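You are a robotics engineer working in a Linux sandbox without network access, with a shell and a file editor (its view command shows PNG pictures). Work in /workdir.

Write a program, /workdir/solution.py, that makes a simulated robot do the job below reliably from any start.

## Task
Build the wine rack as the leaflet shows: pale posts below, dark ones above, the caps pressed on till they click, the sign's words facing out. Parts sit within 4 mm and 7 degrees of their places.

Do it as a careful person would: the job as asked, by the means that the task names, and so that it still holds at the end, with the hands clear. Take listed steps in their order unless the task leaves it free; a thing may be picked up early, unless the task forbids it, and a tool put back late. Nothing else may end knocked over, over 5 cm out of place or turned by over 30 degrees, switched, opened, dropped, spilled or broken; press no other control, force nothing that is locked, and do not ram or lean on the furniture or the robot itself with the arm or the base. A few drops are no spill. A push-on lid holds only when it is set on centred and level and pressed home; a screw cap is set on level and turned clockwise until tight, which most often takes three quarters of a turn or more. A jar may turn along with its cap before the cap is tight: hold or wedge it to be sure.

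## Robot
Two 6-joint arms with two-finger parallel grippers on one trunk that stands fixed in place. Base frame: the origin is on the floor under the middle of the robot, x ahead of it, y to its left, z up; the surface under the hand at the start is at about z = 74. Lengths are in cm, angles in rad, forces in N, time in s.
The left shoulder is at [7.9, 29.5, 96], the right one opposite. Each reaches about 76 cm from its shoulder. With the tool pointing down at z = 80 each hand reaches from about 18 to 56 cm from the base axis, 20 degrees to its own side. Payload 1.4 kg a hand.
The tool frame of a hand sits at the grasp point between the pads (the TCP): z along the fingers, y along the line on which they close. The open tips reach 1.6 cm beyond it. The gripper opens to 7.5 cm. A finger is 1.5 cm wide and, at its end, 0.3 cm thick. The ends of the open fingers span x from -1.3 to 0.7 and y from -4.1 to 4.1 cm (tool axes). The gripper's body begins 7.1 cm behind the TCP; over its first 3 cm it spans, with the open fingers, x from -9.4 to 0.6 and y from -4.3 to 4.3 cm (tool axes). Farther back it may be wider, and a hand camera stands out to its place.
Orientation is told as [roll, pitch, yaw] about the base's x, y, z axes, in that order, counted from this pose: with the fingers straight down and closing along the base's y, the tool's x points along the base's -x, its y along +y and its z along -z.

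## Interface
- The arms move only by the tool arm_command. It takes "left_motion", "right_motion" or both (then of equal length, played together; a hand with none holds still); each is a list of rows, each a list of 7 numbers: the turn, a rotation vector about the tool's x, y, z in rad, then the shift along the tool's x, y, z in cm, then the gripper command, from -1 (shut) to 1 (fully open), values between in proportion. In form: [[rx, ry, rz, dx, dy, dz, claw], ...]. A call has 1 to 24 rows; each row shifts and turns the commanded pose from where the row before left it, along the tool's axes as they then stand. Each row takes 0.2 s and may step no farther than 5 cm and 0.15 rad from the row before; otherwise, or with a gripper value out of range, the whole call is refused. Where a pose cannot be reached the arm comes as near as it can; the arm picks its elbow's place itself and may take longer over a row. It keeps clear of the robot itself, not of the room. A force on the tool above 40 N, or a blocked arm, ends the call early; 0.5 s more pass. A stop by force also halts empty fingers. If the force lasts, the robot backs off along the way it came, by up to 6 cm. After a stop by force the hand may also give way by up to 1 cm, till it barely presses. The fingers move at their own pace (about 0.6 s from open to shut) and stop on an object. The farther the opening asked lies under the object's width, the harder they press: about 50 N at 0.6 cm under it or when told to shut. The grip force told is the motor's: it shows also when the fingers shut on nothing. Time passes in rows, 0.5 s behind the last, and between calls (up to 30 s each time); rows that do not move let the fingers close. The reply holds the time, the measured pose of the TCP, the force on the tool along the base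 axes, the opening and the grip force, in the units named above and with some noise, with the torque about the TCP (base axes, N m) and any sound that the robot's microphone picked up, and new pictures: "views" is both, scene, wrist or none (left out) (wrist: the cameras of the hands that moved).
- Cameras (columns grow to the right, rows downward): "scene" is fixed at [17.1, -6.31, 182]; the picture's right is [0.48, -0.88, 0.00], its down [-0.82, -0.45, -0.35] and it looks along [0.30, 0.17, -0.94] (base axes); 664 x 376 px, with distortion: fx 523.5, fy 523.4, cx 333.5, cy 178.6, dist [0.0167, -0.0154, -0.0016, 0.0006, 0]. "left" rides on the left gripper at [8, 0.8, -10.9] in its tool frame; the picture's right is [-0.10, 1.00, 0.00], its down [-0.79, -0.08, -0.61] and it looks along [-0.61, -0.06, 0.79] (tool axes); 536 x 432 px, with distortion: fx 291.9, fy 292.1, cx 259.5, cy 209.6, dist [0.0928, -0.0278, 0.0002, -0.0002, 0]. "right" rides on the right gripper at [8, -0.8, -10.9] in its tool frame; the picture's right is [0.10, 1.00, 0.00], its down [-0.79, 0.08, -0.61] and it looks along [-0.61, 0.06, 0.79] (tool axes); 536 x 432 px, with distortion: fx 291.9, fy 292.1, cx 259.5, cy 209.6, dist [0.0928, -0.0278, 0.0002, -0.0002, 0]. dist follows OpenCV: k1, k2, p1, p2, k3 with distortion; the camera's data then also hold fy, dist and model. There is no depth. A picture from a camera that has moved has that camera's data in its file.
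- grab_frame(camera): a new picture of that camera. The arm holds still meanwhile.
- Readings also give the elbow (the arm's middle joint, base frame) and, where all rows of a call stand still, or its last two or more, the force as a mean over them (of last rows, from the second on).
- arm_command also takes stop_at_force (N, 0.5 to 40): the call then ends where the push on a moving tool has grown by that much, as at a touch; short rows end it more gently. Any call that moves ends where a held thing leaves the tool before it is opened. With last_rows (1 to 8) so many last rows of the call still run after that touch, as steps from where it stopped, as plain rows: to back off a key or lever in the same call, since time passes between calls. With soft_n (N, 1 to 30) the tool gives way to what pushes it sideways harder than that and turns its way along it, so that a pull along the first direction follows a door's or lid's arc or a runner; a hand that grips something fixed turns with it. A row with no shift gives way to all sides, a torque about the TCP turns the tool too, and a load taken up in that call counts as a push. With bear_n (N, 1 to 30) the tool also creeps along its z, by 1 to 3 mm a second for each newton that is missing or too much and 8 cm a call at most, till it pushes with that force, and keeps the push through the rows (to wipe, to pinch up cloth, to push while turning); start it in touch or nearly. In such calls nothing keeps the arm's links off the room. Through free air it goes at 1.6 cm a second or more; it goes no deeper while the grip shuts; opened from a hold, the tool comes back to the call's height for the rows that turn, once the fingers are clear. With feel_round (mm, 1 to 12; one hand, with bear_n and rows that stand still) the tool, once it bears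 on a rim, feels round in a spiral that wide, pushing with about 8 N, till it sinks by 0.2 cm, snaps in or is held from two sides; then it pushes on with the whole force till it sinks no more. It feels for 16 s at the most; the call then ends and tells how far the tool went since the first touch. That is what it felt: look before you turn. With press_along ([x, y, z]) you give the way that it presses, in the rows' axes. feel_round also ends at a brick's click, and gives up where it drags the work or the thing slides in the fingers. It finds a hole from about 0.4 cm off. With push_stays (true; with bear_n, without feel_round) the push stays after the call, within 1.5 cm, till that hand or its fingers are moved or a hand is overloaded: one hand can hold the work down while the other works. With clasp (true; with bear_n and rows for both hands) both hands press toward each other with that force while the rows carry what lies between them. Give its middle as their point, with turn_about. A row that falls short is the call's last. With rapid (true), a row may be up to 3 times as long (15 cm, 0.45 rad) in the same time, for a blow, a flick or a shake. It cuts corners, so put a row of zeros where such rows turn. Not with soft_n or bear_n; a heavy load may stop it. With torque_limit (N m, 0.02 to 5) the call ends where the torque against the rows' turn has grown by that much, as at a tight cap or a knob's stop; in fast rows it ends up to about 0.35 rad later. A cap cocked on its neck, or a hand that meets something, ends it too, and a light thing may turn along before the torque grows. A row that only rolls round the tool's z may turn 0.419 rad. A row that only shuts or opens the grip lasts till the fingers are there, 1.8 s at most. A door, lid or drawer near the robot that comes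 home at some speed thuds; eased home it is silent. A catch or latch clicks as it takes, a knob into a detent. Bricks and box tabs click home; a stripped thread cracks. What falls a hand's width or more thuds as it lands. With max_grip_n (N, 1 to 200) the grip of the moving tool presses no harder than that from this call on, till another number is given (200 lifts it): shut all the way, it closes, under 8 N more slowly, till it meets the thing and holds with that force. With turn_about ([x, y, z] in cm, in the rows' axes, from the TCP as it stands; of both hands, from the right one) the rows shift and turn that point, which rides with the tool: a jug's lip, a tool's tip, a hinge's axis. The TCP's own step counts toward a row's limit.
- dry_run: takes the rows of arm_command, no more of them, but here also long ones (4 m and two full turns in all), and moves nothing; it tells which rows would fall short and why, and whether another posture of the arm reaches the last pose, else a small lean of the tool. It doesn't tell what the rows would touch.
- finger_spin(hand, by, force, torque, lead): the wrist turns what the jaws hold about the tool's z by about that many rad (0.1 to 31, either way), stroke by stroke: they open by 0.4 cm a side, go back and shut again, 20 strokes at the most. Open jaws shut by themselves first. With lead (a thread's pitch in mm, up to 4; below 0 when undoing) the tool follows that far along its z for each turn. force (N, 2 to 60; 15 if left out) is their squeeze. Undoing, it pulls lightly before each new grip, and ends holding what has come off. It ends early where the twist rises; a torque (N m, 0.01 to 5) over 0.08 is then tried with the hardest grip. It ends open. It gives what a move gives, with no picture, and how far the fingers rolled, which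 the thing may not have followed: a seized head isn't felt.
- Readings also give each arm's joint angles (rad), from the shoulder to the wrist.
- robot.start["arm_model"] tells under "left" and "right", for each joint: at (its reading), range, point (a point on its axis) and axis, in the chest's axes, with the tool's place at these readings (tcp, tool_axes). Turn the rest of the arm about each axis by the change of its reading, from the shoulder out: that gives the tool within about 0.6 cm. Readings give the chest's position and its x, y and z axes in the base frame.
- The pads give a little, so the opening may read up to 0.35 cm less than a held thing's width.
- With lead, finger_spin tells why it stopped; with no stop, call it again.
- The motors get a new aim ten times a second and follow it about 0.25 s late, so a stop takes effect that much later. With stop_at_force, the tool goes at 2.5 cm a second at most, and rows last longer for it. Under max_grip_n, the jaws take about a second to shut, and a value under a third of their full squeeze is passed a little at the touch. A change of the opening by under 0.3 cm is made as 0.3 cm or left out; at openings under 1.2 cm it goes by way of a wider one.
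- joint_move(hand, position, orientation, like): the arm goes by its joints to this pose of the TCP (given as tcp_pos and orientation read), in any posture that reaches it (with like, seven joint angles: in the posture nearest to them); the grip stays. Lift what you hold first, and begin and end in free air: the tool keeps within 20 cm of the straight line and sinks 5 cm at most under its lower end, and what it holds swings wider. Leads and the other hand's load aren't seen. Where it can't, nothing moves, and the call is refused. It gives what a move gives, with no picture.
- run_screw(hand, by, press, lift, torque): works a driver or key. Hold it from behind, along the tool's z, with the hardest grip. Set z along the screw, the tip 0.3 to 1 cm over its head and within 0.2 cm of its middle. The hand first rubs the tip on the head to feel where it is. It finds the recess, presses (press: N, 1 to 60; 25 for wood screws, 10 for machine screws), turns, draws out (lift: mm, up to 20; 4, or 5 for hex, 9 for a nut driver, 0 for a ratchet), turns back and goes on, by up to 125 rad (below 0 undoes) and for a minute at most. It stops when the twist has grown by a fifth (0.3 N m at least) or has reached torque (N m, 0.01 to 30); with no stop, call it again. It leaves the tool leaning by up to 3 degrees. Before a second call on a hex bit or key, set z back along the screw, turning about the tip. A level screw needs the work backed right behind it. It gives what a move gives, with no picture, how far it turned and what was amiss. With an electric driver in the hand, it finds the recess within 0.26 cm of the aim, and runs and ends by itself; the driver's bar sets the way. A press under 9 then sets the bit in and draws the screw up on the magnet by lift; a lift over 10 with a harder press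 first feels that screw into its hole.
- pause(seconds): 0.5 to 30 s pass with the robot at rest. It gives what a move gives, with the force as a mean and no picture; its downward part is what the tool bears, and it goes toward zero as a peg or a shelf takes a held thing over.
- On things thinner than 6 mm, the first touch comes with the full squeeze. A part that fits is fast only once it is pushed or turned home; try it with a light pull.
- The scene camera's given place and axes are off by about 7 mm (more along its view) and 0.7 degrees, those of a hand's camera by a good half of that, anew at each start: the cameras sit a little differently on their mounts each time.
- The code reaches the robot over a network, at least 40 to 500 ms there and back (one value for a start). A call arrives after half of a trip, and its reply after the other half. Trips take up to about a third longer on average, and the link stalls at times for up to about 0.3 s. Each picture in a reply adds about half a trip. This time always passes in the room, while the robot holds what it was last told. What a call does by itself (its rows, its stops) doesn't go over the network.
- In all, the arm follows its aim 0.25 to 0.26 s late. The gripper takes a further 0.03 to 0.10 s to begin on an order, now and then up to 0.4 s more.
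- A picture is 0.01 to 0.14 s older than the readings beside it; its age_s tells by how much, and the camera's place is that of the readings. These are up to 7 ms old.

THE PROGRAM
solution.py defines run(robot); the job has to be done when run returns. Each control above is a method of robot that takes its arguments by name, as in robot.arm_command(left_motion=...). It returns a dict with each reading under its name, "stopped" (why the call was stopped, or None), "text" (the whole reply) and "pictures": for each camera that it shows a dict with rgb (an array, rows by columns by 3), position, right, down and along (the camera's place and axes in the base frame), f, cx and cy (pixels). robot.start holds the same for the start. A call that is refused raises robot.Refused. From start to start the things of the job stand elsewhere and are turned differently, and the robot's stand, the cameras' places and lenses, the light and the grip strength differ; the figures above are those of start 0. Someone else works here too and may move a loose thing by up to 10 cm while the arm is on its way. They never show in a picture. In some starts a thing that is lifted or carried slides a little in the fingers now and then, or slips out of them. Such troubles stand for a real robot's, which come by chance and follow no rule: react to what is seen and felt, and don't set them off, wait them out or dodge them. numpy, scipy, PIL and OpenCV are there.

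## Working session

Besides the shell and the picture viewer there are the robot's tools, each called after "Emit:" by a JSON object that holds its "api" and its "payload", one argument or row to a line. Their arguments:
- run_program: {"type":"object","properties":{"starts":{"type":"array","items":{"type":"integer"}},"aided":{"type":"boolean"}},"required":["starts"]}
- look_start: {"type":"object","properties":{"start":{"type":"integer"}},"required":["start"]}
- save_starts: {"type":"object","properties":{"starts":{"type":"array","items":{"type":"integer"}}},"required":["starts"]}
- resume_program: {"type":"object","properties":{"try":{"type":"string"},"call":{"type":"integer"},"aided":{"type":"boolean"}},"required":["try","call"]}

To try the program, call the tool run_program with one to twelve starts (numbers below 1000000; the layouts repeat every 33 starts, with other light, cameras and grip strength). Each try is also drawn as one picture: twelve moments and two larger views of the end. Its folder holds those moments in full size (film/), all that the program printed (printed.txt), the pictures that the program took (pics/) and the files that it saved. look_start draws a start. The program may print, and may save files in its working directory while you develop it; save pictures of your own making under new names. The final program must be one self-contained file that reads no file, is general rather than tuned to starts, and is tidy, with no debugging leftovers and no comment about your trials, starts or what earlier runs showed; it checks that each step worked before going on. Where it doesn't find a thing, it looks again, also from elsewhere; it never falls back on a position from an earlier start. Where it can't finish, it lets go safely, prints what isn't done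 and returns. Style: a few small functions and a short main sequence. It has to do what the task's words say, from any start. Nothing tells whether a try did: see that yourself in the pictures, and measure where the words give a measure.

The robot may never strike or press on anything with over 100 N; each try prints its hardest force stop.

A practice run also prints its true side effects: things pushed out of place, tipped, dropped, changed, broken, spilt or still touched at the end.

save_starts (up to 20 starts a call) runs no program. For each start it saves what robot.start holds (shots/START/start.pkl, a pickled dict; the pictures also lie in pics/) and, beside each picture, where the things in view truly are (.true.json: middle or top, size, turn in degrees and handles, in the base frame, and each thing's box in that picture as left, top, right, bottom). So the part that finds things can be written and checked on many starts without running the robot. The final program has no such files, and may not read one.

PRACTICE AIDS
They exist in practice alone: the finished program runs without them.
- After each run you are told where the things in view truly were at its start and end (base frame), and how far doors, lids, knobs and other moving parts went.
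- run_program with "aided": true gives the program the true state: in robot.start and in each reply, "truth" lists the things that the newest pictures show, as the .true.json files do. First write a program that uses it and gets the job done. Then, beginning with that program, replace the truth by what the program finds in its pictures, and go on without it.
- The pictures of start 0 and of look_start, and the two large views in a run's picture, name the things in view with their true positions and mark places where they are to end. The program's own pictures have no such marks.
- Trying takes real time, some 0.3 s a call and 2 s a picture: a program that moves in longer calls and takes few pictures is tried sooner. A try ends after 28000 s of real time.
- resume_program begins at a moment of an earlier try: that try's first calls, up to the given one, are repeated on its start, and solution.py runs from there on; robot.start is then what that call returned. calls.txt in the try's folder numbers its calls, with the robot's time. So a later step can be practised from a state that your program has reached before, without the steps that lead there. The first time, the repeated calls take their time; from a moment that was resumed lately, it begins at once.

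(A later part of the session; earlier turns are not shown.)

```bash
cd /workdir && cat src/f_find.py src/g_space.py src/h_rig.py src/i_survey.py
```

```text
# ---------------------------------------------------------------- finding parts in a plan of the table

CELL = 0.4
PLAN = np.stack(np.meshgrid(np.arange(8, 84, CELL), np.arange(-64, 84, CELL), indexing="ij"), -1)


def plan_view(views, paint, height):
    """From -1 to 1: how much the views agree that there is this paint at this height over the table."""
    points = np.dstack([PLAN, np.full(PLAN.shape[:2], TABLE + height)])
    total, weights = 0, 1e-2
    for view in views:
        pixels, depth = view.camera.project(view.T, points)
        weight = (sample(view.taken, pixels) == 0) * (depth > 5) * (35 / norm(points - view.T[:3, 3])) ** 4
        total, weights = total + weight * (2 * sample(view.paint[paint], pixels) - 1), weights + weight
    return (total / weights).astype(np.float32)


# For each kind: its paint, the heights at which that shows, its half length and half width.
LOOKS = {"base": (DARK, [BOARD], 16, 9.85), "mat": (BLUE, [MAT], 10.4, 9), "rail": (WOOD, [0, 1.4], 15.6, 1.1),
         "pale post": (WOOD, [1.5, 3.5, 5.5, 7.5], 0.8, 0.8), "dark post": (DARK, [1.5, 3.5, 5.5, 7.5], 0.8, 0.8),
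         "cap": (BRASS, [0.5, 1.6], 0.8, 0.8), "stand": (WOOD, [0.4], 4.5, 2.05), "sign": (BLACK, [2.2, 4.0], 3.2, 0.4)}


def footprint(points, T, half, margin=0.0):
    """How much of each cell lies within a rectangle."""
    local = (points - T[:2, 3]) @ T[:2, :2]
    return np.clip((np.add(half, margin) - np.abs(local)) / CELL + 0.5, 0, 1).prod(-1)


def table_edges(views):
    """The table's front edge (x) and its right and left edges (y)."""
    other = plan_view(views, OTHER, 0) - plan_view(views, GREY, 0)
    xs, ys = PLAN[:, 0, 0], PLAN[0, :, 1]
    front = xs[np.cumsum(other[:, np.abs(ys - 10) < 45].mean(1) + 0.1)[xs < 35].argmax()]
    across = np.cumsum(other[(xs > front + 3) & (xs < front + 35)].mean(0))
    return front, ys[across[ys < -30].argmax()], ys[np.where(ys > 40, across, np.inf).argmin()]


def candidates(views, kind, taken, edges):
    """Places at which the pictures look like a part of this kind, the likeliest first."""
    paint, heights, *half = LOOKS[kind]
    plan = np.mean([plan_view(views, paint, h) for h in heights], 0)
    for part in taken:
        plan -= (plan + 1) * footprint(PLAN, part.world(), LOOKS[part.kind][2:], 0.5)
    reach = np.arange(-int((norm(half) + 2) / CELL), int((norm(half) + 2) / CELL) + 1) * CELL
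    cells = np.stack(np.meshgrid(reach, reach, indexing="ij"), -1)
    yaws, scores = np.arange(0, np.pi, 0.8 / half[0]) if half[0] > 1 else [0.0], []
    for yaw in yaws:
        inner, near, far = (footprint(cells, flat(0, 0, 0, yaw), half, margin) for margin in (0, 0.6, 1.4))
        kernel = 0.6 * inner / inner.sum() - 0.4 * (far - near) / (far - near).sum()
        scores.append(cv2.filter2D(plan, -1, kernel.astype(np.float32), borderType=cv2.BORDER_CONSTANT))
    score, turn = np.max(scores, 0), np.argmax(scores, 0)
    score[(PLAN[..., 0] < edges[0]) | (PLAN[..., 1] < edges[1]) | (PLAN[..., 1] > edges[2])] = -1
    while True:
        best = np.unravel_index(score.argmax(), score.shape)
        T = flat(*PLAN[best], TABLE, yaws[turn[best]])
        yield score[best], T
        score[footprint(PLAN, T, 2 * np.array(half)) > 0] = -1
# ---------------------------------------------------------------- keeping clear of things


def block(x, y, z, radius=0.0):
    """A box with these ranges and rounded edges: its pose, its half sizes without the rounding, the radius."""
    ranges = np.array([x, y, z], float)
    return shift(*ranges.mean(1)), np.ptp(ranges, axis=1) / 2 - radius, radius


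def rod(radius, z, x=0.0, y=0.0):
    return block((x - radius, x + radius), (y - radius, y + radius), z, 0.7 * radius)


CORNERS = list(itertools.product((-SPAN, SPAN), ROWS))
SOLIDS = {"base": [block((-16, 16), (-9.85, 9.85), (0, BOARD)), block((-4, 4), (SLOT - 0.65, SLOT + 0.65), (0, BOARD + 1))]
          + [rod(0.4, (0, BOARD + DOWEL), x, y) for x, y in CORNERS],
          "rail": [block((-15.6, 15.6), (-1.1, 1.1), (0, RAIL))],
          "pale post": [rod(1.1, (0, POST)), rod(0.4, (POST, POST + DOWEL))],
          "dark post": [rod(1.1, (0, POST)), rod(0.4, (POST, POST + DOWEL))],
          "cap": [rod(1.1, (0, CAP))],
          "sign": [block((-3.5, 3.5), (-0.3, 0.3), (0, 4.2))],
          "stand": [block((-4.5, 4.5), (-2.05, 2.05), (0, 0.4)), block((-3.75, 3.75), (-0.9, 0.9), (0, 1.45))],
          "mat": [block((-10.4, 10.4), (-9, 9), (0, MAT))]}
TRUNK = [block((-12, 15), (-42, 42), (60, 90)), block((-14, 3), (-12, 12), (60, 190))]
TOP = block((0, 200), (-200, 200), (0, TABLE))


def room(edges):
    """The table, the wall beside it and the space in which the leaflet leans."""
    front, right, _ = edges
    place, half, _ = block((0, 20), (right + 37, right + 93), (0, 32))
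    leaflet = pose((front + 42, 0, TABLE), (0, 0.35, 0)) @ place, half, 0.0
    return [TOP, block((0, 200), (-200, right - 2), (0, 200)), leaflet]


def filling(kind):
    """Spheres (x, y, z, radius) that fill a part."""
    spheres = []
    for T, half, radius in SOLIDS[kind]:
        size = max(0.6, half.min() + radius)
        ends = np.maximum(half + radius - size, 0)
        for point in itertools.product(*(np.linspace(-e, e, int(e / size + 1.5)) for e in ends)):
            spheres.append((*apply(T, point), 1.15 * size))
    return np.array(spheres)


class Space:
    """What stands in the way of an arm."""

    def __init__(self, arm, fixed, parts, spheres=()):
        self.arm = arm
        self.solids = fixed + [(shift(*point), np.zeros(3), radius) for point, radius in spheres]
        self.solids += [(part.world() @ T, half, radius) for part in parts for T, half, radius in SOLIDS[part.kind]]

    def gaps(self, points, radii=0.0):
        """For each set of spheres, the distance from every solid."""
        cloud, gaps = np.ascontiguousarray(points.reshape(-1, 3).T), []
        for T, half, radius in self.solids:
            over = np.abs(T[:3, :3].T @ cloud - (T[:3, 3] @ T[:3, :3])[:, None]) - half[:, None]
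            gap = np.sqrt((np.maximum(over, 0) ** 2).sum(0)) + np.minimum(over.max(0), 0)
            gaps.append((gap.reshape(points.shape[:-1]) - radii).min(-1) - radius)
        return np.stack(gaps, -1)

    def body(self, q):
        """The spheres of the arm and of what it holds."""
        points, radii = self.arm.spheres(q, None if self.arm.load else self.arm.opening)
        load = self.arm.load
        if load is not None:
            spheres = filling(load.kind)
            held = apply(self.arm.true_chain(q)[0] @ load.parent.T @ load.T, spheres[:, :3])
            points, radii = np.concatenate([points, held], -2), np.r_[radii, spheres[:, 3]]
        return points, radii

    def route(self, goal, margin=2.5):
        """Joint angles through which the arm gets to the goal; near its ends the way may be as tight as they are."""
        arm, rng = self.arm, np.random.default_rng(1)
        ends = np.array([arm.q, goal])
        end_points, end_gaps = self.body(ends)[0], self.gaps(*self.body(ends))

        def free(q):
            points, radii = self.body(q)
            away = norm(points[:, None] - end_points).max(-1)
            needed = np.minimum(margin, (end_gaps - 0.25 + 0.12 * away[..., None]).min(1))
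            return (self.gaps(points, radii) > needed).all(1) & (np.isfinite(arm.strain(q)) | (away.min(1) < 10))

        def passable(a, b):
            sweep = norm(np.diff(self.body(np.linspace(a, b, 5))[0], axis=0)).max(1).sum()
            return free(np.linspace(a, b, int(sweep / 1.5) + 3)).all()
        if passable(*ends):
            return [goal]
        T = arm.true_chain(ends)[0]
        lifts = [shift(0, 0, up) @ T @ shift(z=-back) for up in (0, 4, 9, 15) for back in (0, 5, 10)]
        nodes = [arm.solve(np.array(lifts[1:]), ends)[0].reshape(-1, 6)]
        for spread in (0.15, 0.3, 0.6):
            nodes.append(arm.q + rng.uniform(-0.1, 1.1, (120, 1)) * (goal - arm.q) + rng.normal(0, spread, (120, 6)))
        nodes = np.vstack(nodes)
        nodes = np.vstack([ends, nodes[free(nodes)]])
        costs, passed = norm((nodes[:, None] - nodes) * [1, 1, 0.8, 0.6, 0.5, 0.4]) ** 1.15 + 0.1, set()
        for _ in range(400):
            total, before = dijkstra(costs, indices=1, return_predecessors=True)
            if not np.isfinite(total[0]):
                break
            way = [0]
            while way[-1] != 1:
                way.append(before[way[-1]])
            for a, b in zip(way, way[1:]):
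                if (a, b) not in passed and not passable(nodes[a], nodes[b]):
                    costs[a, b] = costs[b, a] = np.inf
                    break
                passed.add((a, b))
            else:
                return list(nodes[way[1:]])
        if margin > 1.5:
            return self.route(goal, 1.2)
        raise Trouble(f"the {arm.side} arm finds no free way")
# ---------------------------------------------------------------- moving and looking


class Rig:
    """The robot with all that is known of it and of the table."""

    def __init__(self, robot):
        self.robot, self.scene = robot, Scene()
        self.arms = [Arm(side, robot.start) for side in ("left", "right")]
        for arm in self.arms:
            self.scene.doubt(arm, ARM_DOUBT)
            self.scene.doubt(arm.camera, [0.3] * 3 + [0.006] * 3)
        self.fixed = [block((15, 200), (-200, 200), (0, TABLE + 15))]  # till the table has been seen
        self.edges, self.base, self.missing = None, Part("base", np.eye(4)), []
        self.reply, self.sounds, self.seen, self.top_post = robot.start, "", [], {}

    def other(self, arm):
        return self.arms[arm is self.arms[0]]

    def space(self, arm, without=(), alone=False):
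        other = self.other(arm)
        parts = [part for part in self.scene.parts if part is not arm.load and part not in without]
        return Space(arm, TRUNK + self.fixed, parts, [] if alone else other.coarse(other.q))

    def take(self, reply):
        self.reply = reply
        for arm in self.arms:
            before = arm.q
            arm.read(reply)
            if np.abs(arm.q - before).max() > 5e-4:
                self.scene.drift(arm, before)

    def play(self, paths, rest=1, **options):
        """Leads arms through lists of joint angles, and lets them rest for some rows."""
        plans = {arm: arm.rows(path) for arm, path in paths.items()}
        count, self.sounds = max(len(rows) for rows, _ in plans.values()) + rest, ""
        motions = {arm.side + "_motion": (rows + [[0.0] * 6 + rows[-1][6:]] * count)[:count]
                   for arm, (rows, _) in plans.items()}
        for first in range(0, count, 24):
            reply = self.robot.arm_command(**{hand: rows[first:first + 24] for hand, rows in motions.items()}, **options)
            self.take(reply)
            self.sounds += " ".join(line for line in reply["text"].splitlines() if "sound" in line)
            short = "out of reach" in reply["text"] and "a pose was out of reach"
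            for arm, path in paths.items():
                arm.aim = arm.q if reply["stopped"] or short else path[-1]
            if reply["stopped"] or short:
                raise Trouble(reply["stopped"] or short)
        return reply

    def move(self, arm, q):
        """Goes to these joint angles around all that is in the way."""
        way = self.space(arm).route(q)
        log("move", arm.side, len(way), arm.true_chain(q)[0][:3, 3])  # dev
        self.play({arm: [stop for stop in way for _ in range(2)]})
        if np.abs(arm.q - q).max() > 0.08:
            arm.aim = arm.q
            raise Trouble(f"the {arm.side} arm did not get where it was sent")

    def glide(self, arm, T, pace=1.2, push=0.0):
        """Takes the tool straight to a pose, each joint led by as much as its friction holds it back."""
        start = arm.world()
        step = twist(inv(start) @ T)
        count = int(max(norm(step[:3]) / pace, norm(step[3:]) / 0.06)) + 1
        q, reached = arm.solve(np.array([start @ pose(*np.split(step * t, 2)) for t in np.linspace(0, 1, count + 1)]), arm.q)
        if not reached[-1]:
            raise Trouble(f"out of the {arm.side} arm's reach")
        sense = np.clip(np.diff(q, axis=0) * count / [3e-4, 3e-4, 4e-4, 8e-4, 8e-4, 2e-3], -1, 1)
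        path = q + arm.bias + arm.band * np.vstack([sense[:1], sense])
        path[-1] += arm.yielding(q[-1], [0, 0, -push])
        self.play({arm: list(path)}, rest=2)
        log("  glide", arm.side[0], step[:3], "miss", arm.world()[:3, 3] - T[:3, 3], np.degrees(arm.q - q[-1]), sense[-1].round(1))  # dev
        return np.trunc(sense[-1])

    def settle(self, arm, T, within=0.05):
        """Brings the tool to a pose in free air, learning how far the joints trail."""
        for _ in range(5):
            miss = twist(inv(arm.world()) @ T)
            if norm(miss[:3]) < within and norm(miss[3:]) < within / 12:
                break
            before = arm.q
            sense = self.glide(arm, T)
            surplus = np.clip(arm.aim - arm.q - arm.bias - sense * arm.band, -0.01, 0.01) * np.abs(sense)
            surplus *= np.where(np.abs(arm.q - before) < 3e-4, 1.6, 1)
            arm.bias = np.clip(arm.bias + 0.7 * surplus, -0.03, 0.03)
            arm.band = np.clip(arm.band + 0.3 * surplus * sense, 0.3 * FRICTION, 2 * FRICTION)

    def relax(self, *arms):
        """Takes the strain out of the joints."""
        self.play({arm: [arm.q + arm.bias] for arm in arms}, rest=0)

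    def set_fingers(self, opening, *arms):
        for arm in arms:
            arm.opening = opening
        self.play({arm: [arm.aim] for arm in arms}, rest=1)

    def shoot(self, *arms):
        """A reply with the pictures of these hands."""
        return self.play({arm: [arm.aim] for arm in arms}, rest=0, views="wrist")

    def views(self, reply):
        return [View(arm, reply, self.other(arm)) for arm in self.arms if arm.side in reply["pictures"]]

    def look(self, *arms, ignore=()):
        """Takes pictures and fits the estimate to them."""
        self.seen = self.views(self.shoot(*arms))
        tally = self.scene.fit(self.seen, ignore)
        snap(self, tally)  # dev
        return tally
# ---------------------------------------------------------------- taking stock

KIT = {"mat": 1, "rail": 6, "pale post": 4, "dark post": 4, "cap": 4, "stand": 1, "sign": 1}
# Where the left and the right hand look from: x, y, z, yaw and lean in degrees.
TOUR = [((34, 20, 98, -15, 5), (27, -28, 98, 10, -10)), ((38, 16, 98, -60, 15), (40, -32, 98, 0, 20)),
        ((29, 32, 99, -30, -8), (44, -28, 98, 50, 5)), ((30, 46, 98, 0, -5), (28, -6, 98, 15, -8)),
        ((40, 46, 98, 0, 20), (38, -2, 98, 60, 15)), ((42, 38, 98, 75, 10), (40, -14, 98, -45, 10))]


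def share(tally, part):
    """How much of a part's outline was seen where it should be."""
    expected, hits = tally.get(part, (0, 0))
    return hits / (expected + 4)


def is_seen(tally, part):
    return share(tally, part) > (0.25 if part.kind == "sign" else 0.42)


def fit_each(rig, views):
    """Fits earlier pictures one by one, each with the arms as they then stood."""
    now, tally = rig.reply, {}
    for view in views:
        rig.take(view.reply)
        for part, counts in rig.scene.fit([view]).items():
            tally[part] = tally.get(part, 0) + counts
    rig.take(now)
    return tally


def set_down(rig, part, T, doubt):
    """Enters a part as standing loose at this pose."""
    part.parent, part.T = None, T
    rig.scene.doubt(part, doubt * RESTING)
    if part not in rig.scene.parts:
        rig.scene.parts.append(part)


def ground(rig, T):
    """The pose raised onto the mat, if it is over it."""
    mats = [part for part in rig.scene.parts if part.kind == "mat" and footprint(T[:2, 3], part.T, LOOKS["mat"][2:]) > 0]
    return shift(z=TABLE + MAT * len(mats) - T[2, 3]) @ T


def find_base(rig, views):
    """Finds the base, which way round it lies, and by it the first estimate of the arms' errors."""
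    scene, T = rig.scene, next(candidates(views, "base", [], (0, -99, 99)))[1]
    set_down(rig, rig.base, T, 2.0)
    corners = apply(T, SHAPES["base"].middles)
    views = sorted(views, key=lambda view: sample(view.blind, view.camera.project(view.T, corners[None])[0]).mean())
    before, trials = scene.snapshot(), []
    for turn in (0, np.pi):
        scene.restore(before)
        rig.base.T = T @ flat(0, 0, 0, turn)
        fit_each(rig, views)
        trials.append((share(fit_each(rig, views), rig.base), scene.snapshot()))
    best, state = max(trials, key=lambda trial: trial[0])
    log("base", [round(t[0], 2) for t in trials])  # dev
    scene.restore(state)
    scene.cov *= 4
    fit_each(rig, views)
    return best > 0.5


def places(rig, views, kind, refused):
    """Poses at which a part of this kind may stand, the likeliest first."""
    if kind == "sign":
        for stand in (part for part in rig.scene.parts if part.kind == "stand" and not refused):
            yield stand.T @ flat(0, 0, 0.4, np.pi * (stand.T[0, 1] < 0))
    taken = [part for part in rig.scene.parts if part.kind not in ("mat", "stand") and part.parent not in
             [arm.grip for arm in rig.arms]]
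    for score, T in candidates(views, kind, taken + refused, rig.edges):
        if score < 0.22:
            return
        yield T if kind == "mat" else ground(rig, T @ flat(0, 0, 0, np.pi * (T[0, 1] < 0)))


def find_missing(rig, views):
    """Looks in these pictures for the parts whose places are not known."""
    refused = {kind: [] for kind in KIT}
    for _ in range(4):
        tried = []
        for kind in KIT:
            wanted = [part for part in rig.missing if part.kind == kind]
            for part, T in zip(wanted, places(rig, views, kind, refused[kind])):
                set_down(rig, part, T, 0.5)
                tried.append(part)
        tally = fit_each(rig, views) if tried else {}
        log("found", [(p.kind, p.T[:2, 3].round(0).tolist(), round(share(tally, p), 2)) for p in tried])  # dev
        for part in tried:
            if is_seen(tally, part):
                rig.missing.remove(part)
            else:
                rig.scene.parts.remove(part)
                refused[part.kind].append(Part(part.kind, part.T))


def tour(rig):
    replies = []
    rig.set_fingers(0.0, *rig.arms)
    for stop in TOUR:
        for arm, (x, y, z, yaw, lean) in zip(rig.arms, stop):
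            rig.move(arm, arm.solve(pointing((x, y, z), *np.radians([yaw, lean])))[0])
        replies.append(rig.shoot(*rig.arms))
    return replies


def take_stock(rig, replies):
    views = []
    for arm in rig.arms:
        pictures = [reply["pictures"][arm.side] for reply in replies]
        arm.camera.balance(pictures)
        rig.scene.measure_mount(arm.camera, arm.camera.fingertip(pictures))
    for reply in replies:
        rig.take(reply)
        views += rig.views(reply)
    if not find_base(rig, views):
        raise Trouble("the base is not to be seen")
    rig.edges = table_edges(views)
    rig.fixed = room(rig.edges)
    rig.missing = [Part(kind, np.eye(4)) for kind, count in KIT.items() for _ in range(count)]
    find_missing(rig, views)
```

```bash
cd /workdir && cat src/j_plan.py src/k_skills.py src/z_main.py; cat dev/wrap.py; cat tools/build.py
```

```text
# ---------------------------------------------------------------- choosing grasps and viewpoints

BACK = 4.5  # from how far back the fingers come in


def grasp(x, height, depth, lean, yaw=0.0):
    """The tool's pose on a part, the pads meeting it so far beyond the TCP."""
    return pointing((x, 0, height), yaw, np.radians(lean)) @ shift(z=-depth)


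class Handling:
    """How a kind of part is held: its width, its grasps with their costs, its symmetry, and how deep it goes on."""

    def __init__(self, width, grasps, symmetry, depth, rolls=(0,)):
        self.width, self.opening, self.depth = width, width + 1.6, depth
        self.grasps, self.costs = (np.array(column) for column in zip(*grasps))
        self.turns = np.array([flat(0, 0, 0, 2 * np.pi * i / symmetry) for i in range(symmetry)])
        tilts = [pose((0, 0, 1.4 + 1.6 * abs(np.sin(a))), (a, 0, 0)) @ shift(z=-1.4) for a in np.radians(rolls)]
        self.ways = np.array([turn @ tilt for turn in self.turns for tilt in tilts])
        self.way_costs = np.tile(np.abs(rolls) / 6, symmetry)


POSTS = Handling(2.2, [(grasp(0, 5.6, 0, lean), abs(lean - 30) / 40) for lean in (15, 30, 40, 50, 58)], 18, DOWEL - RAIL)
HANDLING = {
    "pale post": POSTS, "dark post": POSTS,
    "cap": Handling(2.2, [(grasp(0, 1.45, 0.8, lean), lean / 40) for lean in (0, 15, 28, 38, 45)], 18, DOWEL - RAIL),
    "rail": Handling(2.2, [(grasp(x, 2.0, 0.3, lean), (x != LANDS[0]) + abs(lean - 15) / 40)
                           for x in (0, *LANDS) for lean in (0, 10, 20, 30)], 2, DOWEL, (0, 8, -8, 16, -16, 24, -24, 32, -32)),
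    "sign": Handling(0.6, [(grasp(x, 3.1, 0.3, lean, yaw), abs(x) / 4 + abs(lean - 15) / 40)
                           for x in (-1.6, 0, 1.6) for lean in (-15, 0, 15, 28, 38) for yaw in (0, np.pi)], 1, 1.0)}


def stances(space, kind, poses, rise, grasps=None):
    """For each grasp and each pose of a part: what it costs to come in, hold it and raise it, and the joint angles."""
    arm, handling = space.arm, HANDLING[kind]
    T = poses @ (handling.grasps if grasps is None else grasps)[:, None]
    q, reached = arm.solve(T)
    costs, held = np.full(reached.shape, np.inf), q[reached]
    if reached.any():
        T = T[reached]
        near, fits = arm.solve(np.array([T, shift(z=rise) @ T, T @ shift(z=-BACK)]), held)
        gaps = space.gaps(*arm.spheres(near, handling.opening))
        fits &= gaps.min(-1) > 0.1
        costs[reached] = np.where(fits, arm.strain(near) + 2 * np.exp(-gaps.clip(0) / 0.8).sum(-1), np.inf).max(0)
    return costs, q


class Grips:
    """For each arm and grasp, the best way to hold a part at one place."""

    def __init__(self, rig, part, T, picking):
        handling = HANDLING[part.kind]
        self.ways = handling.ways if picking else handling.turns
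        found = [stances(rig.space(arm, [part], alone=True), part.kind, T @ self.ways, 3.5 if picking else handling.depth + 2)
                 for arm in rig.arms]
        costs, self.angles = (np.array(column) for column in zip(*found))
        costs = costs + (handling.way_costs if picking else 0) + handling.costs[:, None] / 2
        self.cost, self.best = costs.min(-1), costs.argmin(-1)

    def of(self, choice):
        """The turn of the part's frame and the joint angles for one arm and grasp."""
        return self.ways[self.best[choice]], self.angles[choice][self.best[choice]]


def free_spots(rig, part, reserved=()):
    """Poses on the table at which a part would stand well clear of all else."""
    if part.kind == "sign":
        return [stand.T @ flat(0, 0, 0.4, yaw) for stand in rig.scene.parts if stand.kind == "stand" for yaw in (0, np.pi)]
    front, right, left = rig.edges
    yaws = np.radians([90, 60, 120, 0]) if part.kind == "rail" else [0.0]
    spots = np.array([flat(x, y, TABLE, yaw) for x in np.arange(front + 3.5, 56, 3.5) for y in np.arange(-45, 56, 4) for yaw in yaws])
    spheres = filling(part.kind)
    points = apply(spots, spheres[:, :3])
    others = [other for other in rig.scene.parts if other is not part] + list(reserved)
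    clear = Space(None, rig.fixed[1:], others).gaps(points, spheres[:, 3]).min(-1) > 2.5
    inside = (points[..., 0] > front + 3) & (points[..., 1] > right + 5) & (points[..., 1] < left - 3)
    return list(spots[clear & inside.all(1)])


def thinned(spots, toward, count):
    """The spots nearest to a place that are not right beside each other."""
    kept = []
    for spot in sorted(spots, key=lambda T: norm(T[:2, 3] - toward)):
        if all(norm(spot[:2, 3] - T[:2, 3]) + 8 * abs(wrap(heading(spot) - heading(T))) > 5 for T in kept):
            kept.append(spot)
    return kept[:count]


def viewpoint(rig, arm, points, across=None):
    """Joint angles from which an arm's camera sees these points, if asked at a right angle to a direction."""
    other, middle = rig.other(arm), points.mean(0)
    options = np.array(list(itertools.product(np.radians(np.arange(-150, 151, 15)), np.radians([22, 35, 50, 68]),
                                              (22, 29, 36, 44), (-0.4, 0, 0.4))))
    T = np.array([flat(*middle, yaw) @ pose(turn=(0, up, 0)) @ shift(-far) @ pose(turn=(0, -up, 0)) @
                  pointing((0, 0, 0), aside, 1.27 - up) @ shift(*-arm.camera.T[:3, 3]) for yaw, up, far, aside in options])
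    q, reached = arm.solve(T)
    reached &= np.isfinite(arm.strain(q))
    q, options, eyes = q[reached], options[reached], T[reached] @ arm.camera.T
    spheres, load = arm.spheres(q, 0.0), [other.load] if other.load else []
    clear = Space(arm, TRUNK, []).gaps(*spheres).min(-1) > 1.5
    clear &= Space(arm, rig.fixed, rig.scene.parts).gaps(*spheres).min(-1) > 3.5
    clear &= Space(arm, [], load, other.coarse(other.q)).gaps(*spheres).min(-1) > 8
    x, y = np.moveaxis(arm.camera.project(eyes, points)[0] - arm.camera.centre, -1, 0)
    shown = (np.abs(x) < 235) & (y > -185) & (y < np.clip(np.abs(x) - 90, -50, 100))
    rays = eyes[:, None, :3, 3] - points
    rays = points[:, None] + rays[:, :, None] * np.linspace(4.5 / norm(rays), 0.9, 16, axis=-1)[..., None]
    sight = Space(arm, [], rig.scene.parts, other.coarse(other.q))
    shown &= sight.gaps(rays).min(-1) > 0.3
    costs = 6 * (~shown).mean(1) + options[:, 2] / 12 + arm.strain(q) + 0.4 * norm(q - arm.q)
    if across is not None:
        costs += 2.5 * np.abs(np.cos(options[:, 0] - across)) + options[:, 1]
    if not clear.any():
        raise Trouble(f"the {arm.side} arm has no place to look from")
    best = np.where(clear, costs, np.inf).argmin()
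    log("viewpoint", arm.side, np.degrees(options[best, :2]), options[best, 2], shown[best])  # dev
    return q[best]
# ---------------------------------------------------------------- picking up and setting down

IN_HAND = np.array([0.25, 0.02, 0.25, 0.006, 0.04, 0.006])  # doubt about a held part, in the tool's axes
SEATED = np.array([0.05, 0.05, 0.03, 0.003, 0.003, 0.003])


class Seat:
    """Where a part belongs: on one or two of the corners' dowels, or in the slot."""

    def __init__(self, rig, kind, corners=()):
        self.rig, self.kind, self.corners, self.part = rig, kind, corners, None

    def posts(self):
        return [self.rig.top_post.get(corner) for corner in self.corners]

    def pose(self):
        if not self.corners:
            return self.rig.base.world() @ shift(0, SLOT, BOARD)
        feet = np.array([apply(post.T, (0, 0, POST)) if post else (*corner, BOARD)
                         for corner, post in zip(self.corners, self.posts())])
        if self.kind != "rail":
            return self.rig.base.world() @ shift(*feet[0]) @ shift(z=RAIL)
        return self.rig.base.world() @ flat(*feet.mean(0), np.arctan2(*(feet[1] - feet[0])[1::-1]))

    def marks(self):
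        """The points of the part, in its own frame, that have to meet the seat."""
        half = {"rail": SPAN, "sign": 3.5}.get(self.kind, 0.0)
        return np.array([(-half, 0, 0), (half, 0, 0)])


class Spot:
    """A place on the table."""

    def __init__(self, T):
        self.T = T

    def pose(self):
        return self.T

    def marks(self):
        return np.zeros((1, 3))


def park(rig, arm):
    side = np.sign(arm.pivots[0, 1])
    arm.opening = 0.0
    rig.move(arm, arm.solve(pointing((25, 34 * side, 102), 0, 0))[0])


def make_room(rig, arm, postures):
    """Parks the other arm if it is near any of these postures."""
    other = rig.other(arm)
    if Space(arm, [], [], other.coarse(other.q)).gaps(*arm.spheres(postures)).min() < 7:
        park(rig, other)


def pick(rig, arm, part, way, G, q):
    handling = HANDLING[part.kind]
    arm.opening = handling.opening
    rig.move(arm, arm.solve(part.world() @ way @ G @ shift(z=-BACK), q)[0])
    for _ in range(3):
        rig.scene.loosen(part, 0.3 * RESTING)
        if not is_seen(rig.look(arm), part):
            raise Trouble(f"the {part.kind} is not where it was")
        T = part.world() @ way @ G
        if norm(twist(inv(T) @ arm.world())[:2]) < 1.3:
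            break
        rig.glide(arm, T @ shift(z=-BACK))
    rig.glide(arm, T @ shift(z=-BACK + 1.2))
    rig.glide(arm, T @ shift(z=-0.5), pace=1.5)
    rig.settle(arm, T, 0.15)
    rig.set_fingers(0.0, arm)
    log("gripped", part.kind, arm.gap, twist(inv(T) @ arm.world()))  # dev
    if abs(arm.gap - handling.width + 0.1) > 0.35:
        raise Trouble(f"the grip on the {part.kind} failed")
    arm.load, arm.grip.T, part.parent, part.T = part, np.eye(4), arm.grip, inv(G)
    rig.scene.doubt(arm.grip, IN_HAND)
    rig.scene.doubt(part, np.zeros(6))
    rig.glide(arm, shift(z=3.5) @ arm.world())


def tool_at(arm, goal, turn, height):
    """The tool's pose that holds its load so high over its goal."""
    return shift(z=height) @ goal.pose() @ turn @ inv(arm.grip.T @ arm.load.T)


def offsets(part, goal, turn):
    """By how much the part's marks miss their places."""
    return apply(part.world(), goal.marks()) - apply(goal.pose() @ turn, goal.marks())


def line_up(rig, arm, goal, turn, height):
    """Holds the load right over its goal, by the pictures of both hands."""
    for _ in range(4):
        rig.settle(arm, tool_at(arm, goal, turn, height))
        tally = rig.look(*rig.arms)
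        miss = offsets(arm.load, goal, turn) - [0, 0, height]
        log("line up", miss, "share", share(tally, arm.load), "grip", twist(arm.grip.T))  # dev
        if norm(miss[:, :2]).max() < 0.09 and np.abs(miss[:, 2]).max() < 0.3:
            break


def let_go(rig, arm):
    rig.relax(arm)
    rig.set_fingers(HANDLING[arm.load.kind].opening, arm)
    arm.load = None
    rig.glide(arm, arm.world() @ shift(z=-BACK), pace=1.5)


def put_on(rig, arm, seat, turn, q):
    part, depth = arm.load, HANDLING[arm.load.kind].depth
    for post in seat.posts():
        (post or rig.base).under.append(part)
    rig.move(arm, arm.solve(tool_at(arm, seat, turn, depth + 2), q)[0])
    watcher = rig.other(arm)
    watcher.opening = 0.0
    rig.move(watcher, viewpoint(rig, watcher, apply(shift(z=depth) @ seat.pose(), seat.marks()), heading(arm.world())))
    rig.look(*rig.arms)
    for attempt in range(4):
        line_up(rig, arm, seat, turn, depth + 0.5)
        rig.glide(arm, tool_at(arm, seat, turn, -0.1), pace=0.7)
        log("down", offsets(part, seat, turn), arm.force)  # dev
        if offsets(part, seat, turn)[:, 2].mean() < depth - 0.5:
            for force in (4, 10, 18, 28) if part.kind == "cap" else (4,):
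                rig.glide(arm, tool_at(arm, seat, turn, -0.1), push=force)
                log("push", force, offsets(part, seat, turn), arm.force, rig.sounds)  # dev
                if "click" in rig.sounds:
                    break
        rig.relax(arm)
        rig.scene.loosen(arm.grip, IN_HAND)
        tally = rig.look(*rig.arms)
        log("seated?", offsets(part, seat, turn), "share", share(tally, part), "grip", twist(arm.grip.T))  # dev
        if np.abs(offsets(part, seat, turn)).max() < 0.3:
            break
        rig.glide(arm, shift(z=depth + 0.8 - offsets(part, seat, turn)[:, 2].min()) @ arm.world())
    else:
        raise Trouble(f"the {part.kind} does not go on")
    part.parent, part.T, seat.part = rig.base, inv(rig.base.world()) @ seat.pose() @ turn, part
    rig.scene.doubt(part, SEATED)
    if "post" in part.kind:
        rig.top_post[seat.corners[0]] = part
    let_go(rig, arm)
    tally = rig.look(*rig.arms)
    log("after", share(tally, part))  # dev


def put_down(rig, arm, spot, turn, q):
    part = arm.load
    rig.move(arm, arm.solve(tool_at(arm, spot, turn, 3), q)[0])
    rig.look(arm)
    rig.settle(arm, tool_at(arm, spot, turn, 0.8), 0.2)
    rig.glide(arm, tool_at(arm, spot, turn, -0.3), pace=0.5)
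    T = part.world()
    set_down(rig, part, flat(*T[:2, 3], spot.T[2, 3], heading(T)), 0.4)
    let_go(rig, arm)
    if not is_seen(rig.look(arm), part):
        raise Trouble(f"the {part.kind} does not stand where it was put")


def carry(rig, part, goal, taking, leaving):
    """Takes a part to a seat or a spot with the best arm and grasp."""
    costs = taking.cost + leaving.cost
    choice = np.unravel_index(costs.argmin(), costs.shape)
    arm, handling = rig.arms[choice[0]], HANDLING[part.kind]
    G, (way, q_take), (turn, q_leave) = handling.grasps[choice[1]], taking.of(choice), leaving.of(choice)
    log("CARRY", part.kind, part.world()[:3, 3], "to", goal.pose()[:3, 3], arm.side, "grasp", choice[1], "way", taking.best[choice], "cost", taking.cost[choice], leaving.cost[choice])  # dev
    make_room(rig, arm, np.linspace(q_take, q_leave, 7))
    pick(rig, arm, part, way, G, q_take)
    (put_on if isinstance(goal, Seat) else put_down)(rig, arm, goal, turn, q_leave)


def loose(rig, kind):
    return [part for part in rig.scene.parts if part.kind == kind and part.parent is None]


def bring(rig, seat):
    """Brings a part to its seat, or else to a spot from which it can be brought there."""
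    parts = sorted(loose(rig, seat.kind), key=lambda part: part.T[0, 3])[:1 if seat.kind == "rail" else 4]
    if not parts:
        raise Trouble(f"no {seat.kind} is to be seen")
    takings = {part: Grips(rig, part, part.T, True) for part in parts}
    leaving = Grips(rig, parts[0], seat.pose(), False)
    part = min(parts, key=lambda part: (takings[part].cost + leaving.cost).min())
    if np.isfinite(takings[part].cost + leaving.cost).any():
        return carry(rig, part, seat, takings[part], leaving)
    part, options = min(parts, key=lambda part: takings[part].cost.min()), []
    for T in thinned(free_spots(rig, part), (32, (part.T[1, 3] + seat.pose()[1, 3]) / 2), 30):
        between = Grips(rig, part, T, False)
        cost = (takings[part].cost + between.cost).min() + (between.cost + leaving.cost).min()
        if np.isfinite(cost):
            options.append((cost, T, between))
        if len(options) == 4:
            break
    if not options:
        raise Trouble(f"no way to bring the {part.kind} to its seat")
    _, T, between = min(options, key=lambda option: option[0])
    carry(rig, part, Spot(T), takings[part], between)
# ---------------------------------------------------------------- the job


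def leaflet(rig):
    """The seats in the leaflet's order, step by step."""
    def rails():
        return [Seat(rig, "rail", ((-SPAN, y), (SPAN, y))) for y in ROWS]

    def on_corners(kind):
        return [Seat(rig, kind, (corner,)) for corner in CORNERS]
    return [[Seat(rig, "sign")], rails(), on_corners("pale post"), rails(), on_corners("dark post"), rails(), on_corners("cap")]


def build(rig):
    take_stock(rig, tour(rig))
    for step in leaflet(rig):
        for seat in sorted(step, key=lambda seat: -norm(seat.pose()[:2, 3] - (6, -20))):
            for _ in range(3):
                if seat.part is None:
                    bring(rig, seat)


def run(robot):
    robot = Recorder(robot)  # dev
    rig = Rig(robot)
    try:
        build(rig)
    except Trouble as trouble:
        print("Not done:", trouble)
# ---------------------------------------------------------------- development only
import pickle as _pickle, time as _time, traceback as _tb


class Recorder:
    def __init__(s, robot):
        s.robot, s.start, s.Refused, s.n, s.truth = robot, robot.start, robot.Refused, 0, {}
        s.out = open("log.pkl", "wb")
        s.save("start", {}, robot.start)

    def save(s, name, kw, reply):
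        d = {k: v for k, v in reply.items() if k != "pictures"}
        d["pics"] = {}
        for c, p in (reply.get("pictures") or {}).items():
            f = f"my{s.n:03d}_{c}.png"
            cv2.imwrite(f, p["rgb"][..., ::-1])
            d["pics"][c] = {**{k: v for k, v in p.items() if k != "rgb"}, "file": f}
        s.last = reply
        _pickle.dump((s.n, name, kw, d), s.out)
        s.out.flush()
        s.n += 1

    def __getattr__(s, name):
        def call(**kw):
            reply = getattr(s.robot, name)(**kw)
            s.save(name, kw, reply)
            return reply
        return call


np.set_printoptions(precision=2, suppress=True, linewidth=200)
_REC = []
_old_init = Recorder.__init__
def _init(s, robot):
    _old_init(s, robot); _REC.append(s)
Recorder.__init__ = _init


def log(*a):
    def f(x):
        return f"{x:.2f}" if isinstance(x, float) else str(x).replace("\n", "").replace("np.float64", "")
    with open("mylog.txt", "a") as o:
        o.write((f"[{_REC[0].n - 1} {_REC[0].last['time']:.0f}s] " if _REC else "") + " ".join(map(f, a)) + "\n")


def snap(rig, tally):
    n = _REC[0].n - 1
    for v in rig.seen:
        im = np.clip(v.rgb[..., ::-1] * 1.25, 0, 255).astype(np.uint8)
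        e = getattr(v, "edges", None)
        if e is not None:
            for q, d, g in zip(e.place()[0], e.misses()[0], e.good):
                cv2.circle(im, tuple(np.round(q).astype(int).tolist()), 1, (255, 0, 0) if not g else (0, 255, 0) if abs(d) < 1.5 else (0, 0, 255), -1)
        cv2.imwrite(f"fit{n:03d}_{v.camera.parent.side}.jpg", im)
    with open("est.pkl", "ab") as o:
        _pickle.dump((n, [(p.kind, p.world(), "loose" if p.parent is None else "seated" if p.parent is rig.base else "held", tally.get(p)) for p in rig.scene.parts],
                      [(a.errors.copy(), a.camera.T.copy(), a.bias.copy(), a.band.copy()) for a in rig.arms]), o)
import sys,glob
# build.py            -> final solution.py from src/ (lines ending in "# dev" dropped)
# build.py dev [x.py] -> src/ + dev/wrap.py (+ x.py)
dev=len(sys.argv)>1
parts=[open(f).read().rstrip('\n')+'\n' for f in sorted(glob.glob('/workdir/src/*.py'))]
if dev: parts+=[open('/workdir/dev/wrap.py').read()]+[open('/workdir/'+f).read() for f in sys.argv[1:] if f.endswith('.py')]
else: parts=[''.join(l for l in p.splitlines(True) if not l.rstrip().endswith('# dev')) for p in parts]
out='/workdir/solution.py'
open(out,'w').write('\n\n'.join(parts))
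compile(open(out).read(),out,'exec'); print('built',sum(p.count('\n') for p in parts),'lines')
```

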